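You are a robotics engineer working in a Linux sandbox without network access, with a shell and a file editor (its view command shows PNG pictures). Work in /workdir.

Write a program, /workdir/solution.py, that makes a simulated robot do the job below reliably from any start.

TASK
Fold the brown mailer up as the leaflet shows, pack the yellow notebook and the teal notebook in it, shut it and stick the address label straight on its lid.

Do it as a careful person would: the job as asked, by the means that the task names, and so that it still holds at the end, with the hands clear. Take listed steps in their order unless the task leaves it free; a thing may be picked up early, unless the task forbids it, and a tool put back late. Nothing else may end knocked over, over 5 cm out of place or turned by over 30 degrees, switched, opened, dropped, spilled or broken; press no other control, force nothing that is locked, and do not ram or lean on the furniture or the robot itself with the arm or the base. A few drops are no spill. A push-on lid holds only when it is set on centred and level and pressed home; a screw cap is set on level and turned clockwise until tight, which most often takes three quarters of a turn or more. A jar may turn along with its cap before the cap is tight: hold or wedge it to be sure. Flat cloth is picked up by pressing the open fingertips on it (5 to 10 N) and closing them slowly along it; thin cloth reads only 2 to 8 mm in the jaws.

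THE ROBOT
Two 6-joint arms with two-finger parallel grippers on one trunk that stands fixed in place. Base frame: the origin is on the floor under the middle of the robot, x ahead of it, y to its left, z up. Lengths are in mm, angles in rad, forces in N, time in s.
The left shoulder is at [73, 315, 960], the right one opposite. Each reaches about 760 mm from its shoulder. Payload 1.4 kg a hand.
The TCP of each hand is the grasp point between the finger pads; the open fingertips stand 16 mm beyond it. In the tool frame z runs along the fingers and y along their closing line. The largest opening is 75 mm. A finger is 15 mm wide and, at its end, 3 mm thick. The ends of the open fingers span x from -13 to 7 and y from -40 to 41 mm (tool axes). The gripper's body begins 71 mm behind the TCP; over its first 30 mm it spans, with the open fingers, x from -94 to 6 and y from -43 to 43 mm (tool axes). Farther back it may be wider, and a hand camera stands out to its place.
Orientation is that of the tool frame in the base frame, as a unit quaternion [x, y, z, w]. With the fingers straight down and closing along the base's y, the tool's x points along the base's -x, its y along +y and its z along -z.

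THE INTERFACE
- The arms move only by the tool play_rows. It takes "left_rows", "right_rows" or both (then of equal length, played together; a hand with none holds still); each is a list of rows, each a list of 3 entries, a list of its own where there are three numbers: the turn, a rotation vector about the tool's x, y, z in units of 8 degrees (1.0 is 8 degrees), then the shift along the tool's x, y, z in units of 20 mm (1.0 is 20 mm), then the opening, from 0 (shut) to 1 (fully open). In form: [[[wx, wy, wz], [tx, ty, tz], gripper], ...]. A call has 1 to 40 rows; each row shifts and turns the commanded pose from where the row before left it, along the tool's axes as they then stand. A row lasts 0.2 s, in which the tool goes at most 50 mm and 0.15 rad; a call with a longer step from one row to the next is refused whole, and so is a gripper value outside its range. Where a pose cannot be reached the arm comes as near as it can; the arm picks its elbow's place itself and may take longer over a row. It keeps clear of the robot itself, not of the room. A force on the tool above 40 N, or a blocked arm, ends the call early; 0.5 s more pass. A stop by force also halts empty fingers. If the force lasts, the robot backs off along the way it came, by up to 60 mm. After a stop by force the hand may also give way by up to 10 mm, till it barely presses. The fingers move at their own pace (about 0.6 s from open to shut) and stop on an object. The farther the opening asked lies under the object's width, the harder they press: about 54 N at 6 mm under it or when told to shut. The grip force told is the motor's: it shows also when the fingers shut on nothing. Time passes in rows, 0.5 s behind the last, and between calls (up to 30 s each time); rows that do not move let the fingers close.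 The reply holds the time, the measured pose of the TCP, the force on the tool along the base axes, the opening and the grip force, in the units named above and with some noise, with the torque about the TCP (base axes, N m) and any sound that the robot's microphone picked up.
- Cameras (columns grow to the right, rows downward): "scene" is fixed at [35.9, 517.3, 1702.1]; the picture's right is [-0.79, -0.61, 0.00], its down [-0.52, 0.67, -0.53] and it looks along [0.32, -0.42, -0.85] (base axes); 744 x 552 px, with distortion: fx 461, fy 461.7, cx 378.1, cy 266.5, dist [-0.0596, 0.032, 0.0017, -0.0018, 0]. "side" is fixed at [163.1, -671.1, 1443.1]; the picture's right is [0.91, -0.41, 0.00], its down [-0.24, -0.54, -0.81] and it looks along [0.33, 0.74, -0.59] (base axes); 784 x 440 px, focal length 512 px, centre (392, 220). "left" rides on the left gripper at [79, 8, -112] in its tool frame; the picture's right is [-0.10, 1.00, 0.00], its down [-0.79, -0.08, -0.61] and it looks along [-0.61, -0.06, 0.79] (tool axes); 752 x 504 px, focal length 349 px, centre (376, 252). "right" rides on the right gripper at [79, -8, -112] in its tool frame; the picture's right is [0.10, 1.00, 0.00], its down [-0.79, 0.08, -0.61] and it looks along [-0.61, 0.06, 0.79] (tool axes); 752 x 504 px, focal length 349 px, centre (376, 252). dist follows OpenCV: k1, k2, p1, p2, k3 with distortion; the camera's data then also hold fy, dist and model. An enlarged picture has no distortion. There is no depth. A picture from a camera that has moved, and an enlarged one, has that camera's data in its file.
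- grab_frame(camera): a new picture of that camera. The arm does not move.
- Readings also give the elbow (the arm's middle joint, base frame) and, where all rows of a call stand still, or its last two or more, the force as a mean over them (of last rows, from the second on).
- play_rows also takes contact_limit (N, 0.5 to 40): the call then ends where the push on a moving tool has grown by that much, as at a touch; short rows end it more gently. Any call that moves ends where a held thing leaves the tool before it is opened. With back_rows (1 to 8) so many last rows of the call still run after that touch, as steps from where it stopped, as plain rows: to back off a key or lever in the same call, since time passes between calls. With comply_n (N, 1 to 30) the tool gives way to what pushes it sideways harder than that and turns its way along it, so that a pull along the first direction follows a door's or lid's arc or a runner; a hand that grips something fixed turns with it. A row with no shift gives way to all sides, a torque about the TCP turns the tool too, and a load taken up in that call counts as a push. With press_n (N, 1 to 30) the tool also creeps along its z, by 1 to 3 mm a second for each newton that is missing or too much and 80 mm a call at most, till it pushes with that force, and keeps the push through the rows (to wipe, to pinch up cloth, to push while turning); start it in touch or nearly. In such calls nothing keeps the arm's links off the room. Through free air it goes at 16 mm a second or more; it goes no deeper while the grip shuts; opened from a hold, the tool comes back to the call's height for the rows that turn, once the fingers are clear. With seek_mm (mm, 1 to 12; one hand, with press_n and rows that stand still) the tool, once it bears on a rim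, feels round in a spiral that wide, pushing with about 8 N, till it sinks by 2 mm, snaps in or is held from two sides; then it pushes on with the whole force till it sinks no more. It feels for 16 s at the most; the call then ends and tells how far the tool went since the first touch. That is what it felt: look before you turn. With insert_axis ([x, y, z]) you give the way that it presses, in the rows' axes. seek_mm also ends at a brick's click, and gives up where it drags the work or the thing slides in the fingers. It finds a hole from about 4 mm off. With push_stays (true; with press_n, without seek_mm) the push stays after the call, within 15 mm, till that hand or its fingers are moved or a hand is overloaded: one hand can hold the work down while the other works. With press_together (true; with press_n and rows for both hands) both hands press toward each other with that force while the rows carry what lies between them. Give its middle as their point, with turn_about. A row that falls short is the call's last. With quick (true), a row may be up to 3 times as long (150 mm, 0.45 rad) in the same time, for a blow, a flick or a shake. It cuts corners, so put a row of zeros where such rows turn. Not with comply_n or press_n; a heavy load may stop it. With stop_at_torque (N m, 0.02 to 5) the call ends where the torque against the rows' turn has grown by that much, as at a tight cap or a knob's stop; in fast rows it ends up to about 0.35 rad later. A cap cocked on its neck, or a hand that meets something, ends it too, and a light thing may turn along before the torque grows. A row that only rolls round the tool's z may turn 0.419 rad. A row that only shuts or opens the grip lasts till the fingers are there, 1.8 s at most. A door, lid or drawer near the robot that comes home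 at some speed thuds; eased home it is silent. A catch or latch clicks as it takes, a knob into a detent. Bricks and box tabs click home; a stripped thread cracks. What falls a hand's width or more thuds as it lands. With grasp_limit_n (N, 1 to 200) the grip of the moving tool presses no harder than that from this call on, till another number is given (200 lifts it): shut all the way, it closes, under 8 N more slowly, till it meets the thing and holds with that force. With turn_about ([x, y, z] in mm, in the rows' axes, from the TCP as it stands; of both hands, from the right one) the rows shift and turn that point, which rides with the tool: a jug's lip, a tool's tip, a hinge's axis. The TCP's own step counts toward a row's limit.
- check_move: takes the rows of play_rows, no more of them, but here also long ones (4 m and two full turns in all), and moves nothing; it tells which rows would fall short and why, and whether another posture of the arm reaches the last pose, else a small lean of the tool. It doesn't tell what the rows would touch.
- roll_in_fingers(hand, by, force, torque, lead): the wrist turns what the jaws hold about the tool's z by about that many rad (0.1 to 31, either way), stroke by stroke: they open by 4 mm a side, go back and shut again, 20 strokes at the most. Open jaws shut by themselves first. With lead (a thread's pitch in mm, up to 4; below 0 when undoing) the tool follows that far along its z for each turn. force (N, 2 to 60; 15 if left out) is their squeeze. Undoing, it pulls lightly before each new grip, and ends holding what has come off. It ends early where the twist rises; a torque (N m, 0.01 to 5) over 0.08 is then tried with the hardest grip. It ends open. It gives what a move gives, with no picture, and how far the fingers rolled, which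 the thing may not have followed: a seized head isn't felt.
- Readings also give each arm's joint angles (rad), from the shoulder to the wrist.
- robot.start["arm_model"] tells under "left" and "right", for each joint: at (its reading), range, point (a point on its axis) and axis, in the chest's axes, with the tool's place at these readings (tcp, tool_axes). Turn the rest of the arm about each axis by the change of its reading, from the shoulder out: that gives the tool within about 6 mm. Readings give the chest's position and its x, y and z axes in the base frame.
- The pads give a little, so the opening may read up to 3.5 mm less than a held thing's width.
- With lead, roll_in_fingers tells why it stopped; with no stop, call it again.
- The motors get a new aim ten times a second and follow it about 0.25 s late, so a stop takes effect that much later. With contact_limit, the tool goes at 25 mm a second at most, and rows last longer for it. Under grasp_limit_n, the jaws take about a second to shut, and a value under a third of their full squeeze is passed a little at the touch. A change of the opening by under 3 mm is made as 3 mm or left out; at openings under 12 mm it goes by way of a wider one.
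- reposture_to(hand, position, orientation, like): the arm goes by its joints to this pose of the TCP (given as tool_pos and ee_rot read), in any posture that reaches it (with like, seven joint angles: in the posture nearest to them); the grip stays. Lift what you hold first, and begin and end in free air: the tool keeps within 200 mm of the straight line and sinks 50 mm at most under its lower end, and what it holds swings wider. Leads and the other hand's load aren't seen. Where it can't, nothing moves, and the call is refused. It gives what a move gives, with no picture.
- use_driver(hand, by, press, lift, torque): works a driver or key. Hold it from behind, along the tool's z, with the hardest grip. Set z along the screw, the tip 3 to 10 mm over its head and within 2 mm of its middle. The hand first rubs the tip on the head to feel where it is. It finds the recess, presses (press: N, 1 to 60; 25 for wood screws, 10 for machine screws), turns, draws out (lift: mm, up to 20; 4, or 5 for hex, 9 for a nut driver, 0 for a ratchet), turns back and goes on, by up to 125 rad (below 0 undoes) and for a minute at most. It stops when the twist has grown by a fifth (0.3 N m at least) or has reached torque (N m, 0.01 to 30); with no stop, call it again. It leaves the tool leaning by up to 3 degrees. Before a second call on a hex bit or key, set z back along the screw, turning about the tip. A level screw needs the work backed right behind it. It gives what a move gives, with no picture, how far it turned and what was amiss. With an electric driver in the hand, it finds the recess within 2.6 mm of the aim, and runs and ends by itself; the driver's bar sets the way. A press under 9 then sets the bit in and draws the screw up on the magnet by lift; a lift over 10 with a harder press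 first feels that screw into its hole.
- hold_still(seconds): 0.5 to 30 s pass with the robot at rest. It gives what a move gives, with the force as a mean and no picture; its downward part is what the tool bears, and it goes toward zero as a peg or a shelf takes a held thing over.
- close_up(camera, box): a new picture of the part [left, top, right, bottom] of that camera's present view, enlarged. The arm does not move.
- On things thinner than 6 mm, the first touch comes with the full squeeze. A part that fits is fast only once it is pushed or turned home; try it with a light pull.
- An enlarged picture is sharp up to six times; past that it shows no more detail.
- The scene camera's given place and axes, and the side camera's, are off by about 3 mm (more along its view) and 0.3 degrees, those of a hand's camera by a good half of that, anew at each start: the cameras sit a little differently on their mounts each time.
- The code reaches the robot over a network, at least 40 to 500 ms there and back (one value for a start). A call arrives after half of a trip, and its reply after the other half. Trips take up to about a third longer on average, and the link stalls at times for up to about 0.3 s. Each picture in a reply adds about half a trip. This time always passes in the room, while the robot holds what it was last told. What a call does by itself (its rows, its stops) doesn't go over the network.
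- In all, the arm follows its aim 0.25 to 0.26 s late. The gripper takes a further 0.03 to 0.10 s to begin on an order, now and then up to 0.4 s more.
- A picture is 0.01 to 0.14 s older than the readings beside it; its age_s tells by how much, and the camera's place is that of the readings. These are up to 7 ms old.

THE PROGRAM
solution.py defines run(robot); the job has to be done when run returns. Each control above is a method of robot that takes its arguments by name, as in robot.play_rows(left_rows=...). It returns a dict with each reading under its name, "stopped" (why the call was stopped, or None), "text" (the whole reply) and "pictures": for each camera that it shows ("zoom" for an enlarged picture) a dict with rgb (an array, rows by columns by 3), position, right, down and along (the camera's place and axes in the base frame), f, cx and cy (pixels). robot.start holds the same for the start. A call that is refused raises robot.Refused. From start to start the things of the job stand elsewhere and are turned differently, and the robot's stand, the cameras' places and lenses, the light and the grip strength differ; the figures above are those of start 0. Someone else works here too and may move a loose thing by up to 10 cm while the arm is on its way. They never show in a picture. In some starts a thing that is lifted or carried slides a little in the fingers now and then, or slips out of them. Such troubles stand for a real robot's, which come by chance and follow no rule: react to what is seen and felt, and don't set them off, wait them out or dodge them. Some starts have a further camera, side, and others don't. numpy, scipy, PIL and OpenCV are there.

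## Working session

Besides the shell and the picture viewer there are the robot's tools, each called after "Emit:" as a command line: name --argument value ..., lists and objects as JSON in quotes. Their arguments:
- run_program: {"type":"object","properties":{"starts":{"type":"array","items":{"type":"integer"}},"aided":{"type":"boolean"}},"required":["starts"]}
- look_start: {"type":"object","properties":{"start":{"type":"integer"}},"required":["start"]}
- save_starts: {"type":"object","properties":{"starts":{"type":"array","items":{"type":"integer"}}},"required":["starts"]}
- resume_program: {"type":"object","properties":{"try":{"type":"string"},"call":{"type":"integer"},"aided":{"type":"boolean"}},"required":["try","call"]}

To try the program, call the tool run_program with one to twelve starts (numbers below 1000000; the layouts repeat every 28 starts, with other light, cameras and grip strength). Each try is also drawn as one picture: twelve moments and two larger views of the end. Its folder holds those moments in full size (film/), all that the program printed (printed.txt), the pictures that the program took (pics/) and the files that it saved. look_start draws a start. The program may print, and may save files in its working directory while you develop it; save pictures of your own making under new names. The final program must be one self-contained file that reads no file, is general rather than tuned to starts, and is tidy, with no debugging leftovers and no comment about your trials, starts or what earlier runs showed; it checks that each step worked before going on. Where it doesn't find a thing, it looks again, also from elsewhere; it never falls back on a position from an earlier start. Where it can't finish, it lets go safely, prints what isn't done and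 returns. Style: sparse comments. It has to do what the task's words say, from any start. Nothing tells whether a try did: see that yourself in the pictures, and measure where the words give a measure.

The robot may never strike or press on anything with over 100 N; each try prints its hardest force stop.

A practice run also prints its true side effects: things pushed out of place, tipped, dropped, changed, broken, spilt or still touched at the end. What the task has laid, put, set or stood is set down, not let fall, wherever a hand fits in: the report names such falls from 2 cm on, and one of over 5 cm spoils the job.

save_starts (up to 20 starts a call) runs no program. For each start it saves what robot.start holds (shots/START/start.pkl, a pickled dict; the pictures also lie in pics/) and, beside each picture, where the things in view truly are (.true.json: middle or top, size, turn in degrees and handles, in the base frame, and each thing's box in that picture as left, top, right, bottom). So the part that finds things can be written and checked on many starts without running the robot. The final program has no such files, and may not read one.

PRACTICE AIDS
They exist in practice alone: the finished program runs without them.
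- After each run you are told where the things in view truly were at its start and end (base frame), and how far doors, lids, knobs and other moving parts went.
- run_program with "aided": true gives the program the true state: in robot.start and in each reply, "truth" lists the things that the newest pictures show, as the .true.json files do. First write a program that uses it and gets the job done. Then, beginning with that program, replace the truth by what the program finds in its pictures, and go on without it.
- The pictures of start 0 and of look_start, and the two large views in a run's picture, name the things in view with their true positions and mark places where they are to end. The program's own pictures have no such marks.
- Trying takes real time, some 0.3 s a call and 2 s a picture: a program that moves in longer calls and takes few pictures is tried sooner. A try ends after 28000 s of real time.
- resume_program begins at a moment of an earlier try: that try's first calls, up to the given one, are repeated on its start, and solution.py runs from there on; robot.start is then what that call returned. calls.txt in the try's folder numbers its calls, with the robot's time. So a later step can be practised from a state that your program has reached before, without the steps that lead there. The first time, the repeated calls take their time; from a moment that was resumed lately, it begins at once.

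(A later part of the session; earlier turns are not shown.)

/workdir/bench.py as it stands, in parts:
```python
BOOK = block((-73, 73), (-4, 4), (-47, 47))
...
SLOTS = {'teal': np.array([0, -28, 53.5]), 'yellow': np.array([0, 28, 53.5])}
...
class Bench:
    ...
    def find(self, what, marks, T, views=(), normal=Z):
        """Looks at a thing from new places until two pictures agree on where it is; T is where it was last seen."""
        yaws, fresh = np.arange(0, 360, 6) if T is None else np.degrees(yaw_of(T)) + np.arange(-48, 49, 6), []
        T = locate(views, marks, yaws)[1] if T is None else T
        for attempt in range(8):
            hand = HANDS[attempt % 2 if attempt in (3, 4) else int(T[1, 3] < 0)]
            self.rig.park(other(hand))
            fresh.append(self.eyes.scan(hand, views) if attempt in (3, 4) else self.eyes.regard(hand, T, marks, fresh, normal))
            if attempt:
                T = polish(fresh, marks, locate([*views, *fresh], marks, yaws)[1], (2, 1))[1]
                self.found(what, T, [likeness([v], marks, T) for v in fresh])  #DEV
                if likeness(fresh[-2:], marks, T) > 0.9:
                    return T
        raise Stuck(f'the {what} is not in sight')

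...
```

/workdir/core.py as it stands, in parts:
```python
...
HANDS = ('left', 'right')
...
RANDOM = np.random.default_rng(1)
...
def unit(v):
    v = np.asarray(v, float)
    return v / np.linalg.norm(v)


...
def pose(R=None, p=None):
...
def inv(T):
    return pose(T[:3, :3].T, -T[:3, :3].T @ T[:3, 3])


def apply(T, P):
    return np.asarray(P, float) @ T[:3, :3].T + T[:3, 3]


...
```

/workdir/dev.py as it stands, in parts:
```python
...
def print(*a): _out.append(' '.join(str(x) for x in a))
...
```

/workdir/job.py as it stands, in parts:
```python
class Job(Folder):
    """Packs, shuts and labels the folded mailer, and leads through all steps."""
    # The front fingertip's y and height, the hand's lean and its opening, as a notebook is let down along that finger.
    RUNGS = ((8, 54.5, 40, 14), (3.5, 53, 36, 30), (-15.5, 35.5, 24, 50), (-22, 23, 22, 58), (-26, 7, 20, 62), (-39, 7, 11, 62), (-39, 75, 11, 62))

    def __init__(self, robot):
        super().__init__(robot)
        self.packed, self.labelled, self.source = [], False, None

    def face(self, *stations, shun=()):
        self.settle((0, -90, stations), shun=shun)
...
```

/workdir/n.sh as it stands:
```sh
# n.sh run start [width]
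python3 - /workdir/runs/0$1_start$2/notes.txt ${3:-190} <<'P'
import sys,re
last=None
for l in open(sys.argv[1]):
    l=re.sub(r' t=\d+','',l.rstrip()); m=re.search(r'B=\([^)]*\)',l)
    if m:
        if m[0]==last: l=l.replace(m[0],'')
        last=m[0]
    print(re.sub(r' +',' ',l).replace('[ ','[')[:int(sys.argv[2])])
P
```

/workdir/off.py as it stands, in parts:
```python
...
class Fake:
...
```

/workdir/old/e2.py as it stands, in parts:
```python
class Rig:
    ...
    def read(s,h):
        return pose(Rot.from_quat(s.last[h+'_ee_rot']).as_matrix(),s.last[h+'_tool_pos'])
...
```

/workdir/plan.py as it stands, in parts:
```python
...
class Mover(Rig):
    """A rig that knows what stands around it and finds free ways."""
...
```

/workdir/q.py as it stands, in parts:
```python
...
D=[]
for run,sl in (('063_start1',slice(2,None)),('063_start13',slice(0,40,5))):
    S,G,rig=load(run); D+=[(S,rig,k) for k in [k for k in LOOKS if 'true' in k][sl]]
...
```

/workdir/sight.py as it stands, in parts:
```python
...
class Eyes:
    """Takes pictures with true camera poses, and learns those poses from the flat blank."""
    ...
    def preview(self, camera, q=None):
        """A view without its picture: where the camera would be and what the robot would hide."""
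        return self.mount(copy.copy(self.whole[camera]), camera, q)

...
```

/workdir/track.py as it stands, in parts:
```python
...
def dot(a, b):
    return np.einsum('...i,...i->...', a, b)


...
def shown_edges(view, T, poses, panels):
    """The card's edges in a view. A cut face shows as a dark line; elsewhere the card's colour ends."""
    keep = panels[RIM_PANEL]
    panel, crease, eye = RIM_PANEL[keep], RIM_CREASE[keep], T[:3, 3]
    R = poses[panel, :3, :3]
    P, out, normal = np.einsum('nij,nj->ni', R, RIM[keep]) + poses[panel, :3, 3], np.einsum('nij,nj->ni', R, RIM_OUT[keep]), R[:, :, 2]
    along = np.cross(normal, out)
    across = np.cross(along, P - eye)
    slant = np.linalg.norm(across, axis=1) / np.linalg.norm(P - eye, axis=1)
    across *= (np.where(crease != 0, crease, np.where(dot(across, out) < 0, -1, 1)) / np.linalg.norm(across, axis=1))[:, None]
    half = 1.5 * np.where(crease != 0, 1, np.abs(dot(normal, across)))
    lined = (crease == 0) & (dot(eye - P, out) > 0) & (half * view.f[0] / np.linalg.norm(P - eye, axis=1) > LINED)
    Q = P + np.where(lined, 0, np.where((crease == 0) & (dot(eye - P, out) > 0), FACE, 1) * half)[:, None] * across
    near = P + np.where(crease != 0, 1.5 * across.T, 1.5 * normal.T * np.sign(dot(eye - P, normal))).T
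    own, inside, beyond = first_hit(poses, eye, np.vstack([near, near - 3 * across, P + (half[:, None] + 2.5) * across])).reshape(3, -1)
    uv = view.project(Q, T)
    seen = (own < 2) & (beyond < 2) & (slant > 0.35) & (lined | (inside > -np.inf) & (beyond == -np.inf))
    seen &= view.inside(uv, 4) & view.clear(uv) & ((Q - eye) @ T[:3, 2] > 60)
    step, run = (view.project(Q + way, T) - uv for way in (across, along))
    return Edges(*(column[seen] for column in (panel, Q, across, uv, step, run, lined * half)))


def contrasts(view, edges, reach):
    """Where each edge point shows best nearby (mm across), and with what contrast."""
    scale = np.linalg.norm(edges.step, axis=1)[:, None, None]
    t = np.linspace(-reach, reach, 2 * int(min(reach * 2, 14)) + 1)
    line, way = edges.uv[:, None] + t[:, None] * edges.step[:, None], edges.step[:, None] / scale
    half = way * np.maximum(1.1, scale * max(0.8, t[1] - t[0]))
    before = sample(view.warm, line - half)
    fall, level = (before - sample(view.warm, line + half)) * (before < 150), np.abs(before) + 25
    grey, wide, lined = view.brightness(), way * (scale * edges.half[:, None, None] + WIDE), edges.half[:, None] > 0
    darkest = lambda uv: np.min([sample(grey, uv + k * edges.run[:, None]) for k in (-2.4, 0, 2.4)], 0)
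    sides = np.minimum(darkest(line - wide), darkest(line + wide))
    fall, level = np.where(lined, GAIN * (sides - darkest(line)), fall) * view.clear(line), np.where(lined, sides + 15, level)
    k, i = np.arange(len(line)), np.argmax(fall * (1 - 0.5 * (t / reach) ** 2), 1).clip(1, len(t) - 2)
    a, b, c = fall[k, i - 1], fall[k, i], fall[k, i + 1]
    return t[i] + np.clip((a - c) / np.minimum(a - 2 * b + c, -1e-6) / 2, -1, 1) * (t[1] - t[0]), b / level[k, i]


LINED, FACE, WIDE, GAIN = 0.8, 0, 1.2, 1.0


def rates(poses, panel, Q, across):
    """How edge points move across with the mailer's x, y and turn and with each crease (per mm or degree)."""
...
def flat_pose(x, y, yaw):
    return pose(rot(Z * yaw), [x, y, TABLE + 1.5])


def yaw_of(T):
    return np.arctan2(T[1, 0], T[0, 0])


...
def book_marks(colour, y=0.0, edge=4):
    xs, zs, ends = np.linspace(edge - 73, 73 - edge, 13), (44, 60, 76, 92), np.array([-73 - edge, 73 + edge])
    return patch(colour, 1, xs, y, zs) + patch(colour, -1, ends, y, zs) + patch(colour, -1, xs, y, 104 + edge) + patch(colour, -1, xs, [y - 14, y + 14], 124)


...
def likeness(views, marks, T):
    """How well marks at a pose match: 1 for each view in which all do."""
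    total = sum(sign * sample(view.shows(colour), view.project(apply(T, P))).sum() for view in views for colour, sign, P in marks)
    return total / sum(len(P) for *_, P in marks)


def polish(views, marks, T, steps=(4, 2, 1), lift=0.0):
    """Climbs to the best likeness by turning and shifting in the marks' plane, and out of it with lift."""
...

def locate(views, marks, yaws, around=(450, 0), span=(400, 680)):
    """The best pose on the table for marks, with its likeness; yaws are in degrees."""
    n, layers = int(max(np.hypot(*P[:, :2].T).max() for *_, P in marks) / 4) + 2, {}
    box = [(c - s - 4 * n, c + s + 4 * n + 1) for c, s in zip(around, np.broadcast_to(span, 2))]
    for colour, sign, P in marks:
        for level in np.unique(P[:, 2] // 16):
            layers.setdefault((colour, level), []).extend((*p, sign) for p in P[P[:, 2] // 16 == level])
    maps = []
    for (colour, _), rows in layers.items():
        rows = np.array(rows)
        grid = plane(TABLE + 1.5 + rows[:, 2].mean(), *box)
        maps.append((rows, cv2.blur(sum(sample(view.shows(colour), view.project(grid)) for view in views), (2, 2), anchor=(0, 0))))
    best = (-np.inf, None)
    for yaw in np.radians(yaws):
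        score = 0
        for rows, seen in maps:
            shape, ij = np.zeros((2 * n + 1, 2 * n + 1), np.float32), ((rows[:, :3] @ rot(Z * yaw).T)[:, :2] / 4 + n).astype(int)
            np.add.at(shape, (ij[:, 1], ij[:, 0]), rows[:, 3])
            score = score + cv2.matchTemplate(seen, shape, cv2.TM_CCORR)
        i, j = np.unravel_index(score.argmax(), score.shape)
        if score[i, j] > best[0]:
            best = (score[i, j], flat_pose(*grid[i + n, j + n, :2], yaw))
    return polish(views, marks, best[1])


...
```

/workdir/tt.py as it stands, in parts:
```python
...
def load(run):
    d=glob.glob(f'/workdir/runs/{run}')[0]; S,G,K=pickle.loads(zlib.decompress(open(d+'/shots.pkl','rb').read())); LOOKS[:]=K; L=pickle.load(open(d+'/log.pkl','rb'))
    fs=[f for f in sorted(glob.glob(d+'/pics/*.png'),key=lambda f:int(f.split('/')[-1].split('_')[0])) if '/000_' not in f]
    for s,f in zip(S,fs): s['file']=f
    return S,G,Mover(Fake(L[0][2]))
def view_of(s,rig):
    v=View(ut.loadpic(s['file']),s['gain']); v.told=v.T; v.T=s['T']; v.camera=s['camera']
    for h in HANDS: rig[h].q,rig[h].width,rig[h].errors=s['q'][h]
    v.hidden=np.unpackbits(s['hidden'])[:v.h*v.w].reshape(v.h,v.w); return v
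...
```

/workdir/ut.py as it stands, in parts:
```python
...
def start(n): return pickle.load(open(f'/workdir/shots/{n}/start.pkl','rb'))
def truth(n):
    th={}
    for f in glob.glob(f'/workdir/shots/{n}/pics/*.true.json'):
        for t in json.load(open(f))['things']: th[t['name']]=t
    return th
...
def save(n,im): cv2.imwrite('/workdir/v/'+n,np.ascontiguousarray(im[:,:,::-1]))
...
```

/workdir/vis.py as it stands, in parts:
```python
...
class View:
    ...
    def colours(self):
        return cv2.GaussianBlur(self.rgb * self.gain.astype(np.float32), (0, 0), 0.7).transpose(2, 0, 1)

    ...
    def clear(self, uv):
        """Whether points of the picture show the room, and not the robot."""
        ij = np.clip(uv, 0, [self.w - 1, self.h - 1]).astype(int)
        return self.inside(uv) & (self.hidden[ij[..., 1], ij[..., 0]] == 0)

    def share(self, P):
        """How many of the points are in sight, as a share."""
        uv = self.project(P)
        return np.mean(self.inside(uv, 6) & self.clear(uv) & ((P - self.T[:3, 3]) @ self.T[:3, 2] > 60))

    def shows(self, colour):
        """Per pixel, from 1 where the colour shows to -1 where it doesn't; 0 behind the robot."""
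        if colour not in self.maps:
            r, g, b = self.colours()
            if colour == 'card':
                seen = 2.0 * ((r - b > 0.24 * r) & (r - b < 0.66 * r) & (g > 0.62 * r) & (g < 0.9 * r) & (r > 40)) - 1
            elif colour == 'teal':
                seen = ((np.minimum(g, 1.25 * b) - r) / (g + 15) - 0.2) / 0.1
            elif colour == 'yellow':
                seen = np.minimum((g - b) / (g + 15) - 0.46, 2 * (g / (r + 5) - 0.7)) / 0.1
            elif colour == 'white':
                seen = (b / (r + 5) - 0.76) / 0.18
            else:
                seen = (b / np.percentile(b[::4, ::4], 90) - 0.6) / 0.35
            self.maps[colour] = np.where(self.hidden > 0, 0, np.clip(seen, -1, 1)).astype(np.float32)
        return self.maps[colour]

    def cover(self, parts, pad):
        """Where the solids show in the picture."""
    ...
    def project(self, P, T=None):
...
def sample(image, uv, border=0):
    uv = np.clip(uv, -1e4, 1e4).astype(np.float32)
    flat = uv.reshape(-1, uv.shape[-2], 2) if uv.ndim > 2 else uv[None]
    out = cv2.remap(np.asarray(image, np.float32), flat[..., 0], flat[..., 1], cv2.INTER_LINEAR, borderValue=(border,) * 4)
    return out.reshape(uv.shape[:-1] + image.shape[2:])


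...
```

View /workdir/v/a.png

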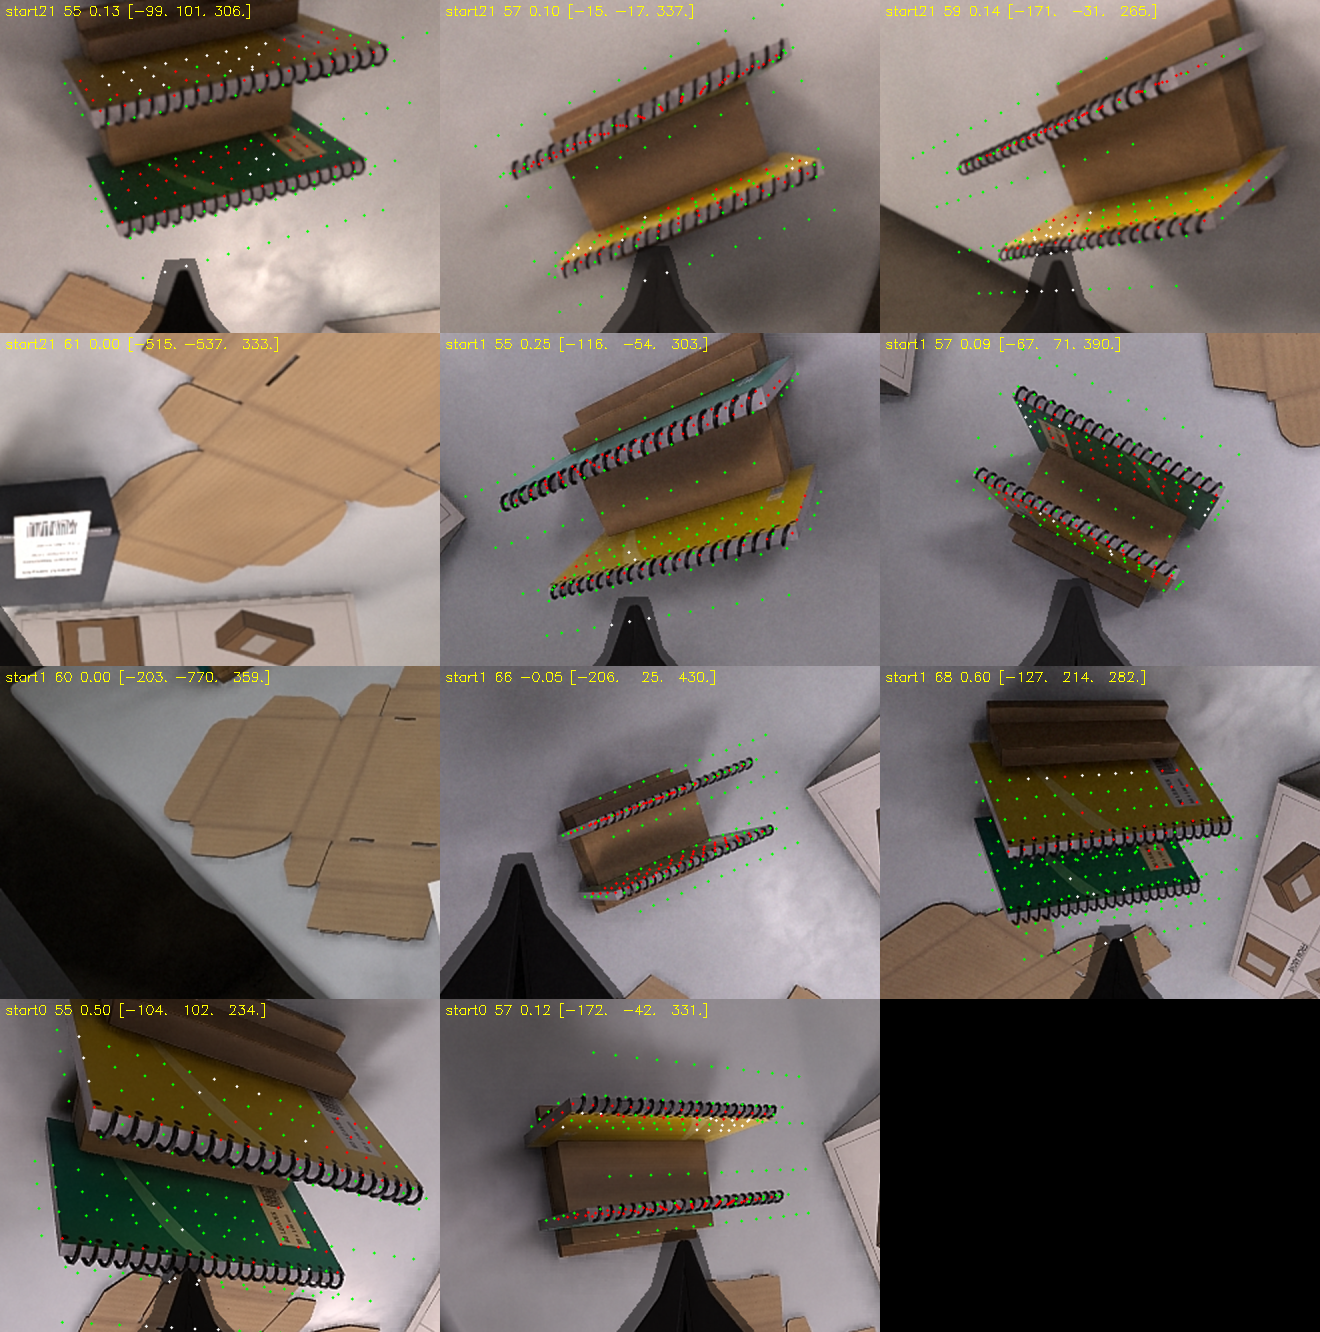

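```bash
cd /workdir; cat > /tmp/q3.py <<'E'
import sys; sys.path.insert(0,'/workdir')
from tt import *
def holder_of(t,G):
    a,b=(apply(G,t[c+' notebook']['centre'])[:2] for c in ('teal','yellow'))
    return flat_pose(*(a+b)/2,np.arctan2(*(b-a)[::-1])-np.pi/2)
D={'teal':[],'yellow':[],'other':[],'holder':[]}
def take(v,T,mag=None):
    e=apply(inv(T),v.T[:3,3]); col=v.colours().transpose(1,2,0); sg=np.sign(e[1])
    if abs(e[1])-28<.35*np.linalg.norm(e): return
    for c in SLOTS:
        near=SLOTS[c][1]*sg>0
        P=np.array([(x,SLOTS[c][1]+3.5*sg,z) for x in np.linspace(-55,55,8) for z in ((55,68,80) if near else (72,82))])
        uv=v.project(apply(T,P)); ok=v.clear(uv)
        if ok.all(): D[c].append(np.median(sample(col,uv),0))
    P=np.array([(x,sg*45,30) for x in np.linspace(-35,35,8)]); uv=v.project(apply(T,P))
    if v.clear(uv).all(): D['holder'].append(np.median(sample(col,uv),0))
    m=v.cover([(BOOK,T@pose(None,SLOTS[c])) for c in SLOTS],8)|v.hidden
    px=col[::12,::12][m[::12,::12]==0]; D['other']+=list(px[RANDOM.integers(len(px),size=200)])
for run in '0 1 12 13 21'.split():
    S,G,rig=load('063_start'+run); T=holder_of(ut.truth(int(run)),G)
    for s in S:
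        if s['n']<360: take(view_of(s,rig),T)
for n in range(28):
    st=ut.start(n); T=holder_of(ut.truth(n),np.eye(4)); rig=Mover(Fake(st)); e=Eyes(rig)
    for c in st['pictures']: take(e.preview(c),T)
D={k:np.array(v) for k,v in D.items()}; pickle.dump(D,open('/tmp/D.pkl','wb'))
im=np.full((620,1240,3),255,np.uint8)
for k,c in (('other',(190,190,190)),('holder',(140,70,20)),('teal',(0,140,140)),('yellow',(230,180,0))):
    r,g,b=D[k].T; print(k,len(r))
    for x,y in zip(g/(r+g+b+1e-3),b/(r+g+b+1e-3)): cv2.circle(im,(int(x*1000-150),int(600-y*1200)),1 if k=='other' else 3,c,-1)
    for x,y in zip(g,(g-b)/(g+15) if k!='teal' else (g-r)/(g+15)): cv2.circle(im,(int(660+x*2.2),int(500-y*500)),1 if k=='other' else 3,c,-1)
for t in np.arange(0,.9,.1):
    cv2.putText(im,f'{t:.1f}',(int(t*1000-150),615),0,.4,(0,0,0)); cv2.putText(im,f'{t:.1f}',(0,int(600-t*1200)),0,.4,(0,0,0)); cv2.putText(im,f'{t:.1f}',(630,int(500-t*500)),0,.4,(0,0,0))
ut.save('a.png',im)
E
python /tmp/q3.py
```

```text
other 92400
holder 184
teal 140
yellow 130
```

View /workdir/v/a.png

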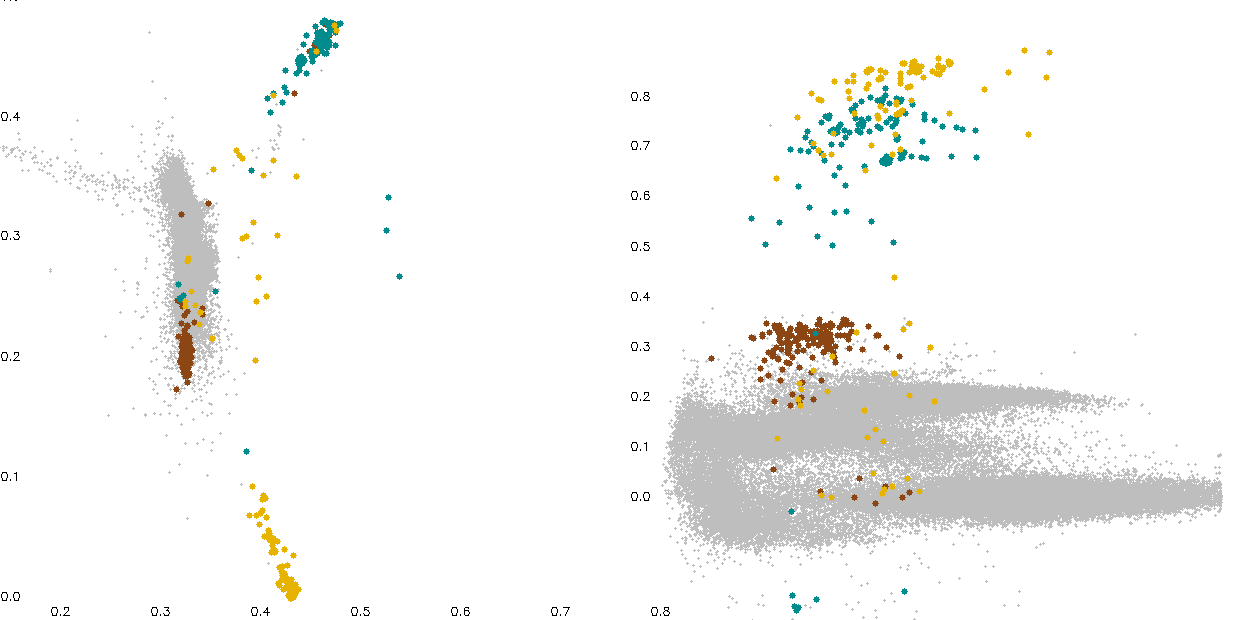

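```bash
cd /workdir; cat > /tmp/q4.py <<'E'
import sys; sys.path.insert(0,'/workdir')
from tt import *
def holder_of(t,G):
    a,b=(apply(G,t[c+' notebook']['centre'])[:2] for c in ('teal','yellow'))
    return flat_pose(*(a+b)/2,np.arctan2(*(b-a)[::-1])-np.pi/2)
for run,ns in (('21',(55,57,59)),('1',(55,57,68)),('0',(55,57)),('13',(55,57,62)),('12',(55,57))):
    S,G,rig=load('063_start'+run); T=holder_of(ut.truth(int(run)),G)
    for s in S:
        if s['n'] not in ns: continue
        v=view_of(s,rig); e=apply(inv(T),v.T[:3,3]); col=v.colours().transpose(1,2,0); o=[]
        for c in SLOTS:
            sg=np.sign(e[1]-SLOTS[c][1])
            P=np.array([(x,SLOTS[c][1]+3.5*sg,z) for x in np.linspace(-55,55,8) for z in (70,80)])
            o.append(np.median(sample(col,v.project(apply(T,P))),0).round())
        print(run,s['n'],e.round(),v.gain.round(2).tolist(),*o)
E
python /tmp/q4.py
```

```text
21 55 [-99. 101. 306.] [0.9200000166893005, 1.0, 1.0499999523162842] [20. 45. 23.] [66. 52. 21.]
21 57 [-15. -17. 337.] [0.9200000166893005, 1.0, 1.0299999713897705] [73. 64. 42.] [159. 132.  35.]
21 59 [-171.  -31.  265.] [0.9200000166893005, 1.0, 1.0399999618530273] [58. 48. 45.] [173. 143.  25.]
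1 55 [-116.  -54.  303.] [0.9599999785423279, 1.0, 0.949999988079071] [44. 47. 46.] [133. 106.   8.]
1 57 [-67.  71. 390.] [0.9599999785423279, 1.0, 0.949999988079071] [35. 52. 35.] [76. 59. 23.]
1 68 [-127.  214.  282.] [0.9599999785423279, 1.0, 0.9800000190734863] [10. 43. 27.] [68. 54. 10.]
0 55 [-104.  102.  234.] [0.9399999976158142, 1.0, 0.9800000190734863] [15. 56. 35.] [84. 68. 23.]
0 57 [-172.  -42.  331.] [0.949999988079071, 1.0, 0.9900000095367432] [63. 73. 70.] [141. 111.  13.]
13 55 [  5. 102. 271.] [0.9800000190734863, 1.0, 1.0199999809265137] [14. 48. 26.] [77. 63. 26.]
13 57 [-122.  154.  207.] [0.9800000190734863, 1.0, 1.0399999618530273] [16. 53. 30.] [80. 66. 19.]
13 62 [-119. -748.  260.] [1.0099999904632568, 1.0, 1.0099999904632568] [ 14. 108. 109.] [ 41. 107. 107.]
12 55 [-81.  92. 234.] [0.9800000190734863, 1.0, 0.9900000095367432] [22. 57. 35.] [99. 80. 36.]
12 57 [-47. -68. 293.] [0.9900000095367432, 1.0, 0.9900000095367432] [ 99. 151. 142.] [198. 162.  12.]
```

```bash
cd /workdir; python - <<'E'
import re
s=open('vis.py').read()
s=s.replace("seen = ((np.minimum(g, 1.25 * b) - r) / (g + 15) - 0.2) / 0.1","seen = ((np.minimum(g, 1.6 * b) - r) / (g + 15) - 0.15) / 0.1")
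s=s.replace("seen = np.minimum((g - b) / (g + 15) - 0.46, 2 * (g / (r + 5) - 0.7)) / 0.1","seen = np.minimum((g - b) / (g + 15) - 0.39, 2 * (g / (r + 5) - 0.66)) / 0.07")
open('vis.py','w').write(s)
s=open('track.py').read()
s=s.replace("\n\nLINED, FACE, WIDE, GAIN = 0.8, 0, 1.2, 1.0\n","")
s=s.replace("""    lined = (crease == 0) & (dot(eye - P, out) > 0) & (half * view.f[0] / np.linalg.norm(P - eye, axis=1) > LINED)
    Q = P + np.where(lined, 0, np.where((crease == 0) & (dot(eye - P, out) > 0), FACE, 1) * half)[:, None] * across
""","""    facing = (crease == 0) & (dot(eye - P, out) > 0)
    lined = facing & (half * view.f[0] / np.linalg.norm(P - eye, axis=1) > 1.2)
    Q = P + np.where(facing, 0, half)[:, None] * across
""")
s=s.replace("[:, None, None] + WIDE)","[:, None, None] + 0.7)").replace("GAIN * (sides - darkest(line))","sides - darkest(line)")
s=s.replace("def locate(views, marks, yaws, around=(450, 0), span=(400, 680)):\n    \"\"\"The best pose on the table for marks, with its likeness; yaws are in degrees.\"\"\"",
 "def locate(views, marks, yaws, around=(450, 0), span=(240, 620)):\n    \"\"\"The best pose on the table within the arms' reach for marks, with its likeness; yaws are in degrees.\"\"\"")
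open('track.py','w').write(s)
E
grep -n "LINED\|WIDE\|GAIN\|FACE" *.py | head; cat > /tmp/q4.py <<'E'
import sys; sys.path.insert(0,'/workdir')
from tt import *
def holder_of(t,G):
    a,b=(apply(G,t[c+' notebook']['centre'])[:2] for c in ('teal','yellow'))
    return flat_pose(*(a+b)/2,np.arctan2(*(b-a)[::-1])-np.pi/2)
marks=[m for c in SLOTS for m in book_marks(c,SLOTS[c][1])]; P=np.vstack([m[2] for m in marks]); R=[]
for run in '0 1 12 13 21'.split():
    S,G,rig=load('063_start'+run); T=holder_of(ut.truth(int(run)),G)
    for s in S:
        if s['n']>380 or s['camera'] not in HANDS: continue
        v=view_of(s,rig); e=apply(inv(T),v.T[:3,3])-60*Z
        if v.share(apply(T,P))>.9 and np.linalg.norm(e)<450:
            sc,U=polish([v],marks,T); D=inv(T)@U
            R.append((round(unit(e)[1],2),int(run),s['n'],round(np.linalg.norm(e)),round(likeness([v],marks,T),2),round(sc,2),D[:2,3].round(),round(np.degrees(yaw_of(D)))))
for r in sorted(R,key=lambda r:r[0])[::2]: print(*r)
E
python /tmp/q4.py
```

```text
q.py:6:base=dict(LINED=.8,FACE=0,WIDE=1.2,GAIN=1.)
q.py:7:for ch in ({},dict(LINED=.5),dict(LINED=1.2),dict(LINED=1.2,FACE=-.5),dict(FACE=.7),dict(FACE=-.7),dict(WIDE=.7),dict(WIDE=1.8),dict(GAIN=.7),dict(GAIN=1.4)):
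-0.47 0 289 314 0.7 0.89 [ 1. -4.] 2
-0.47 0 291 314 0.7 0.89 [ 1. -4.] 2
-0.42 0 59 265 0.62 0.84 [ 5. -5.] 1
-0.42 0 61 265 0.63 0.84 [ 0. -5.] 0
-0.32 0 137 306 0.57 0.78 [-2. -4.] 0
-0.32 0 358 285 0.54 0.86 [ 3. -4.] 0
-0.32 0 360 285 0.53 0.85 [ 3. -4.] 0
-0.27 12 57 247 0.43 0.85 [-3. -6.] 0
-0.19 13 139 368 0.66 0.77 [ 1. -1.] 0
-0.13 0 57 324 0.17 0.47 [-1. -4.] 1
-0.1 12 65 437 0.16 0.32 [ 1. -4.] 0
-0.09 13 68 360 0.23 0.32 [-4. -3.] 0
-0.06 21 57 278 0.1 0.39 [-4. -4.] 0
-0.04 0 219 333 0.09 0.37 [-9. -5.] 0
-0.04 0 367 408 -0.02 0.3 [-17.  -5.] 2
-0.04 0 369 408 -0.02 0.3 [-18.  -6.] 2
-0.01 13 70 238 0.19 0.34 [ 2. -4.] 0
0.05 0 68 367 -0.04 -0.02 [-4.  4.] 0
0.05 0 70 367 -0.03 -0.01 [-4.  4.] 0
0.05 0 204 369 -0.04 -0.03 [-1.  4.] 0
0.07 0 287 239 -0.0 0.17 [ 8. -4.] 2
0.14 13 59 272 -0.06 0.02 [-0.  4.] 0
0.18 0 285 278 0.35 0.43 [2. 1.] 0
0.19 13 145 256 0.08 0.28 [-1.  5.] -1
0.21 1 57 345 0.27 0.51 [1. 4.] 0
0.22 13 73 238 0.2 0.37 [2. 4.] 0
0.28 13 51 438 0.32 0.45 [ 4. -0.] -5
0.31 1 375 283 0.54 0.63 [1. 2.] 0
0.32 12 130 278 0.43 0.55 [-1.  3.] 0
0.34 13 152 396 0.41 0.61 [-3.  4.] -5
0.35 21 50 340 0.32 0.33 [ 2. -1.] 0
0.36 0 140 271 0.53 0.68 [-2.  4.] 1
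0.36 0 142 271 0.53 0.67 [-1.  4.] 0
0.37 21 5 336 0.16 0.38 [-10.   9.] -1
0.38 13 125 407 0.44 0.67 [-3.  5.] -5
0.42 0 125 230 0.55 0.66 [1. 4.] 0
0.44 13 55 235 0.53 0.57 [3. 3.] 0
0.48 13 203 280 0.58 0.77 [-2.  5.] -1
0.52 13 133 213 0.59 0.75 [4. 4.] 0
0.55 12 136 215 0.65 0.78 [3. 4.] 0
0.63 13 57 245 0.49 0.65 [6. 2.] 0
```

```bash
cd /workdir; mkdir -p old/ctx13 && cp core.py model.py vis.py arm.py solid.py plan.py track.py sight.py bench.py fold.py job.py dev.py old/ctx13/; bash n.sh 63 1 150 | sed -n '/== fold a side wall 0/,/== bend the tuck/p' | grep -v "^found\|^sweep\|^tilt\|^rung\|^fit\|^glance" | cut -c1-150 | head -120
```

```text
== fold a side wall 0 #187 real=1070 cpu=91
settle [420.1 -73.5 23.5] 21343 -> [400 0 270] 16 2
gripped #192 B=(419.9,-70.4,23.7) back=82 front=101 |l e=[3. 2.3 -0.6] F=[-0.3 0.2 0.2] w=3
look q=0.82 n=693 lesc err: #198 B=(399.6,-0.6,-90.1) lid=-1 back=77 front=83
settle [399. -1.3 -89.9] 4 -> None -6 3
ear #205 B=(399.7,-0.6,-90.0) back=75 bearR=143 |r e=[2.5 4.9 2.2] F=[-2.4 1.3 -3.1] w=0
ear #209 front=80 bearR=84 fearR=145 |r e=[2.2 -3.2 -1.4] F=[-0.2 -1.1 0.6] w=0
look q=0.71 n=447 risi err: front-2.0 fearR-86.0 bearR-23.2 OVERRIDE #213 B=(399.6,-0.6,-90.1) fearR=85
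straight #215 B=(403.1,-0.3,-88.3) front=92 |r e=[0.2 9.1 0.8] F=[0.3 1.2 2.4] w=0
straight #218 B=(403.2,-0.2,-88.2) lid=9 back=92 front=84 |r e=[2.1 -1. -2.3] F=[0.3 -1.5 1. ] w=0
look q=0.69 n=522 risc err: x-2.0 y+1.9 tuck-5.1 wingR-4.4 #222 B=(403.2,-0.5,-88.1) lid=2 back=86
straight #224 B=(406.9,0.4,-86.0) front=92 |r e=[-0.5 10.8 1.8] F=[-0.3 1.6 1. ] w=0
straight #227 B=(406.8,0.4,-86.1) lid=11 back=92 front=84 |r e=[3.2 -0.1 -1.7] F=[0.7 -2.5 1.9] w=0
look q=0.66 n=687 risi err: y+2.0 wingL-4.4 #231 lid=2 back=86
straight #233 B=(410.1,1.4,-84.4) front=92 |r e=[2.3 8.4 0.2] F=[-0.1 1.7 1.7] w=0
look q=0.70 n=541 risi err: y+1.0 front-2.3 wingR-5.2 wingL-3.3 #237 B=(410.0,1.5,-84.4) front=84
straight #239 B=(414.6,3.3,-81.7) back=85 front=92 |r e=[1.5 10.9 2.5] F=[-0. 1.4 1.4] w=0
look q=0.73 n=548 risi err: wingR-3.8 #243 front=84
pried #247 B=(414.5,3.1,-81.6) outerR=5 topR=7 innerR=6 |r e=[-0.4 -1.6 -0.6] F=[-6.9 0.5 -0.8] w=75
pried #251 outerR=27 topR=12 innerR=11 |r e=[-2.3 1.8 1.1] F=[-3.1 -0.5 -0.2] w=75
look q=0.68 n=673 risi err: front-2.3 fearR-2.6 wingL-2.2 #256 B=(414.8,2.8,-81.5) outerR=11 topR=1 innerR=1
under #258 B=(414.7,2.7,-81.6) |r e=[5.5 -0.7 -1.7] F=[-0.5 -0.3 1.2] w=0 |l e=[-4. -3.4 -4.7] F=[3.6 -0.2 -20. ] w=0
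rolled #265 front=84 bearR=92 outerR=91 topR=87 innerR=13 fearR=92 |r e=[1.6 -4.2 -2. ] F=[-0.4 -0.2 -2.3] w=52
wiped #266 back=86 front=86 bearR=90 topR=98 innerR=55 fearR=91 |r e=[0.1 2.7 2.2] F=[0.7 -1.4 0.4] w=28
 [271] heard: click .. heard: click, click
ridge #276 back=88 front=88 outerR=90 innerR=99 |r e=[1. -5.1 -3.1] F=[0.6 -0.5 -12.9] w=0
look q=0.73 n=637 lesi err: tuck-3.4 #283 B=(415.2,2.2,-81.1)
== fold a side wall 0 #284 real=1396 cpu=111
settle [415.7 1.4 -81. ] 228 -> [400 -60 270] 10 13
gripped #288 B=(420.0,2.6,-81.2 z767 t5) front=92 |l e=[-0.6 3.9 5.9] F=[0.3 -0.9 -4.7] w=3
look q=0.81 n=551 lesc err: y-1.0 front-2.4 tuck-3.2 #295 B=(409.5,-55.6,-89.0)
settle [409.5 -56.6 -89.1] 22 -> [400 -60 270] 8 14
gripped #298 B=(413.7,-57.6,-88.9 z764 t2) |l e=[0.8 2.5 1.5] F=[0.2 -0.6 -1.4] w=3
look q=0.78 n=556 lesc err: x-1.3 y-1.9 tuck+2.3 wingR-2.5 #304 B=(407.3,-58.3,-89.7)
settle [406. -60.2 -89.7] 9 -> None -1 15
ear #311 B=(407.3,-58.2,-89.7) bearL=149 back=89 |l e=[0.3 6.4 2.9] F=[1.7 1.4 -2. ] w=0
ear #315 B=(407.3,-58.0,-89.7) bearL=88 fearL=156 |l e=[-0.3 -3.6 -0.6] F=[0.9 -0.4 0. ] w=0
look q=0.74 n=403 lesc err: front-13.4 wingR-3.6 fearL-92.7 OVERRIDE #319 fearL=91
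pried #323 innerL=8 topL=8 outerL=5 |l e=[2.1 -2. 1.6] F=[7. 0.6 -0.9] w=75
pried #327 innerL=12 topL=13 outerL=28 |l e=[4.4 -3. 2. ] F=[3.2 0.7 -1.4] w=75
look q=0.73 n=368 lesc err: front-3.2 tuck-5.5 wingR-3.4 wingL-1.9 #332 innerL=1 topL=1 outerL=11
under #334 |l e=[-4.9 0.7 -1.4] F=[0.6 0.1 0.3] w=0 |r e=[1.5 -8.4 -2.8] F=[-2.9 1.1 -22.3] w=0
rolled #340 B=(407.8,-58.0,-90.0) bearL=90 innerL=11 topL=88 outerL=90 |l e=[0.4 -3.9 -2.4] F=[0.3 0.2 -2.6] w=52
wiped #341 innerL=52 topL=98 outerL=89 fearL=90 |l e=[0.6 2.7 5. ] F=[0.3 0.3 -2.9] w=29
 [346] heard: click .. heard: click, click
ridge #351 innerL=99 |l e=[-4. -6.3 -3.9] F=[-0. 0.7 -14.9] w=0
look q=0.70 n=535 risc err: x+1.2 y+1.1 front-2.6 tuck-5.1 wingR-7.2 #358 B=(407.6,-57.7,-89.9) front=91
== pack the teal notebook 0 #359 real=1635 cpu=130
settle [408.8 -56.6 -89.8] 10 -> None 0 1
gripped [-276.5 143.1 53.5] tilt89 #378 B=(407.7,-57.6,-90.0) |l e=[-1.1 -3.6 -2.2] F=[-0.5 -0.2 1.3] w=6
above [1. 8.1 96.5] tilt129 #381 B=(407.6,-57.6,-90.1) |l e=[-3.3 -5. -5.6] F=[-0.2 -0.1 1.1] w=6
packed teal 0.9820003
look q=0.71 n=417 risc err: front-2.3 wingR-4.9 #394 B=(410.1,-58.4,-90.0)
== pack the yellow notebook 0 #395 real=1711 cpu=137
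settle [410.6 -58. -89.7] 11 -> None 1 1
gripped [-330.6 146.1 53.5] tilt91 #403 B=(409.9,-58.2,-90.0) |l e=[-2. -0.7 -2.4] F=[0.2 -0.3 0.8] w=6
above [-5.3 9.4 110.5] tilt129 #405 B=(410.3,-58.2,-89.8) |l e=[-5.8 -1.4 -2.3] F=[0.8 2.1 -1.5] w=6
packed yellow 0.6016901
look q=0.75 n=365 risi err: y+2.1 front-4.2 tuck-3.7 wingR-4.4 wingL-1.9 #418 B=(411.4,-58.5,-89.9)
== fold a wing of the lid 0 #419 real=1769 cpu=139
settle [411.5 -56.4 -90.2] 11 -> None 1 1
gripped #426 wingL=-2 |l e=[-1.6 0.4 0.7] F=[0.5 0.3 -0.5] w=2
twisted #427 B=(411.3,-58.3,-89.7) wingL=110 lid=-0 |l e=[1.5 -0.7 0.5] F=[-0.7 0. -0.2] w=2
look q=0.73 n=437 lesc err: front-3.4 lid-2.5 tuck-4.8 #433 wingL=61
arc #435 B=(411.7,-58.4,-90.0) wingL=93 |l e=[9. -5.7 5. ] F=[2.1 0.6 -0.9] w=40
arc #436 B=(416.2,-60.6,-92.9) wingL=96 |l e=[-0.4 -1.4 4.7] F=[4. 0.7 -2.6] w=40
wiped #437 B=(420.9,-63.7,-96.3) wingL=101 |l e=[-10.8 6.8 3.9] F=[5.6 1. -4.1] w=40
nipped #439 lid=1 |l e=[-11.2 7.3 3.5] F=[4.9 0.7 -4. ] w=40
look q=0.69 n=616 lesc err: y+1.5 front-2.3 #447 B=(421.1,-63.4,-96.2) wingL=61 back=91
== fold a wing of the lid 1 #447 real=1907 cpu=148
settle [421.9 -61.9 -96. ] 19 -> [400 0 270] 3 2
gripped #450 B=(424.7,-64.0,-95.2 z763 t2) front=92 |l e=[-0.5 2.2 1.2] F=[0.4 0. -1.9] w=3
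look q=0.71 n=624 lesc err: x+2.2 y+3.1 front-2.4 lid+2.3 #456 B=(403.5,-6.5,-90.9)
settle [405.6 -3.3 -90.6] 3 -> None -7 3
arc #462 B=(403.5,-6.5,-91.0) wingL=107 lid=-1 front=91 |l e=[7.9 -3.8 6.5] F=[3.9 1.5 -1.9] w=35
arc #463 wingL=132 lid=0 |l e=[-1.6 -1.3 5.2] F=[4.9 1.1 -2.8] w=20
wiped #464 wingL=151 lid=-1 back=90 |l e=[-6.5 2. 2.4] F=[3.7 0.9 -2.4] w=20
nipped #466 |l e=[-6.6 1.7 2.3] F=[3.5 1. -2.6] w=20
look q=0.71 n=578 lesc err: y-0.9 front-2.1 tuck-7.9 #474 B=(403.5,-6.5,-90.9) wingL=90
== fold a wing of the lid 0 #475 real=2001 cpu=159
settle [404. -7.4 -90.6] 3 -> None -7 1
gripped #482 B=(403.5,-6.6,-90.9) |r e=[2.6 -0.4 -2.6] F=[0. -0. 0.1] w=2
twisted #483 wingR=110 |r e=[0.1 -3. -2.3] F=[0.8 -1. 0.7] w=2
look q=0.78 n=456 risc err: front-5.8 #489 wingR=61
arc #491 lid=-2 wingR=114 |r e=[-7.8 -2.9 4.4] F=[-2.6 0.4 -0.9] w=35
arc #492 lid=-0 wingR=144 |r e=[-1.4 -0.6 3.7] F=[-2.8 0. -1.2] w=20
wiped #493 B=(403.7,-6.6,-90.8) wingR=155 |r e=[4.1 0.4 1.7] F=[-2.5 0.7 -1.4] w=20
nipped #495 B=(404.3,-6.6,-91.0) |r e=[3.6 0.1 1.5] F=[-1.8 0.6 -1.1] w=20
look q=0.68 n=572 risc err: y+1.7 front-2.9 tuck-5.9 wingR-31.8 OVERRIDE #503 B=(404.3,-6.5,-90.9) lid=-2 wingR=92
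== bend the tuck flap 0 #504 real=2110 cpu=164
```

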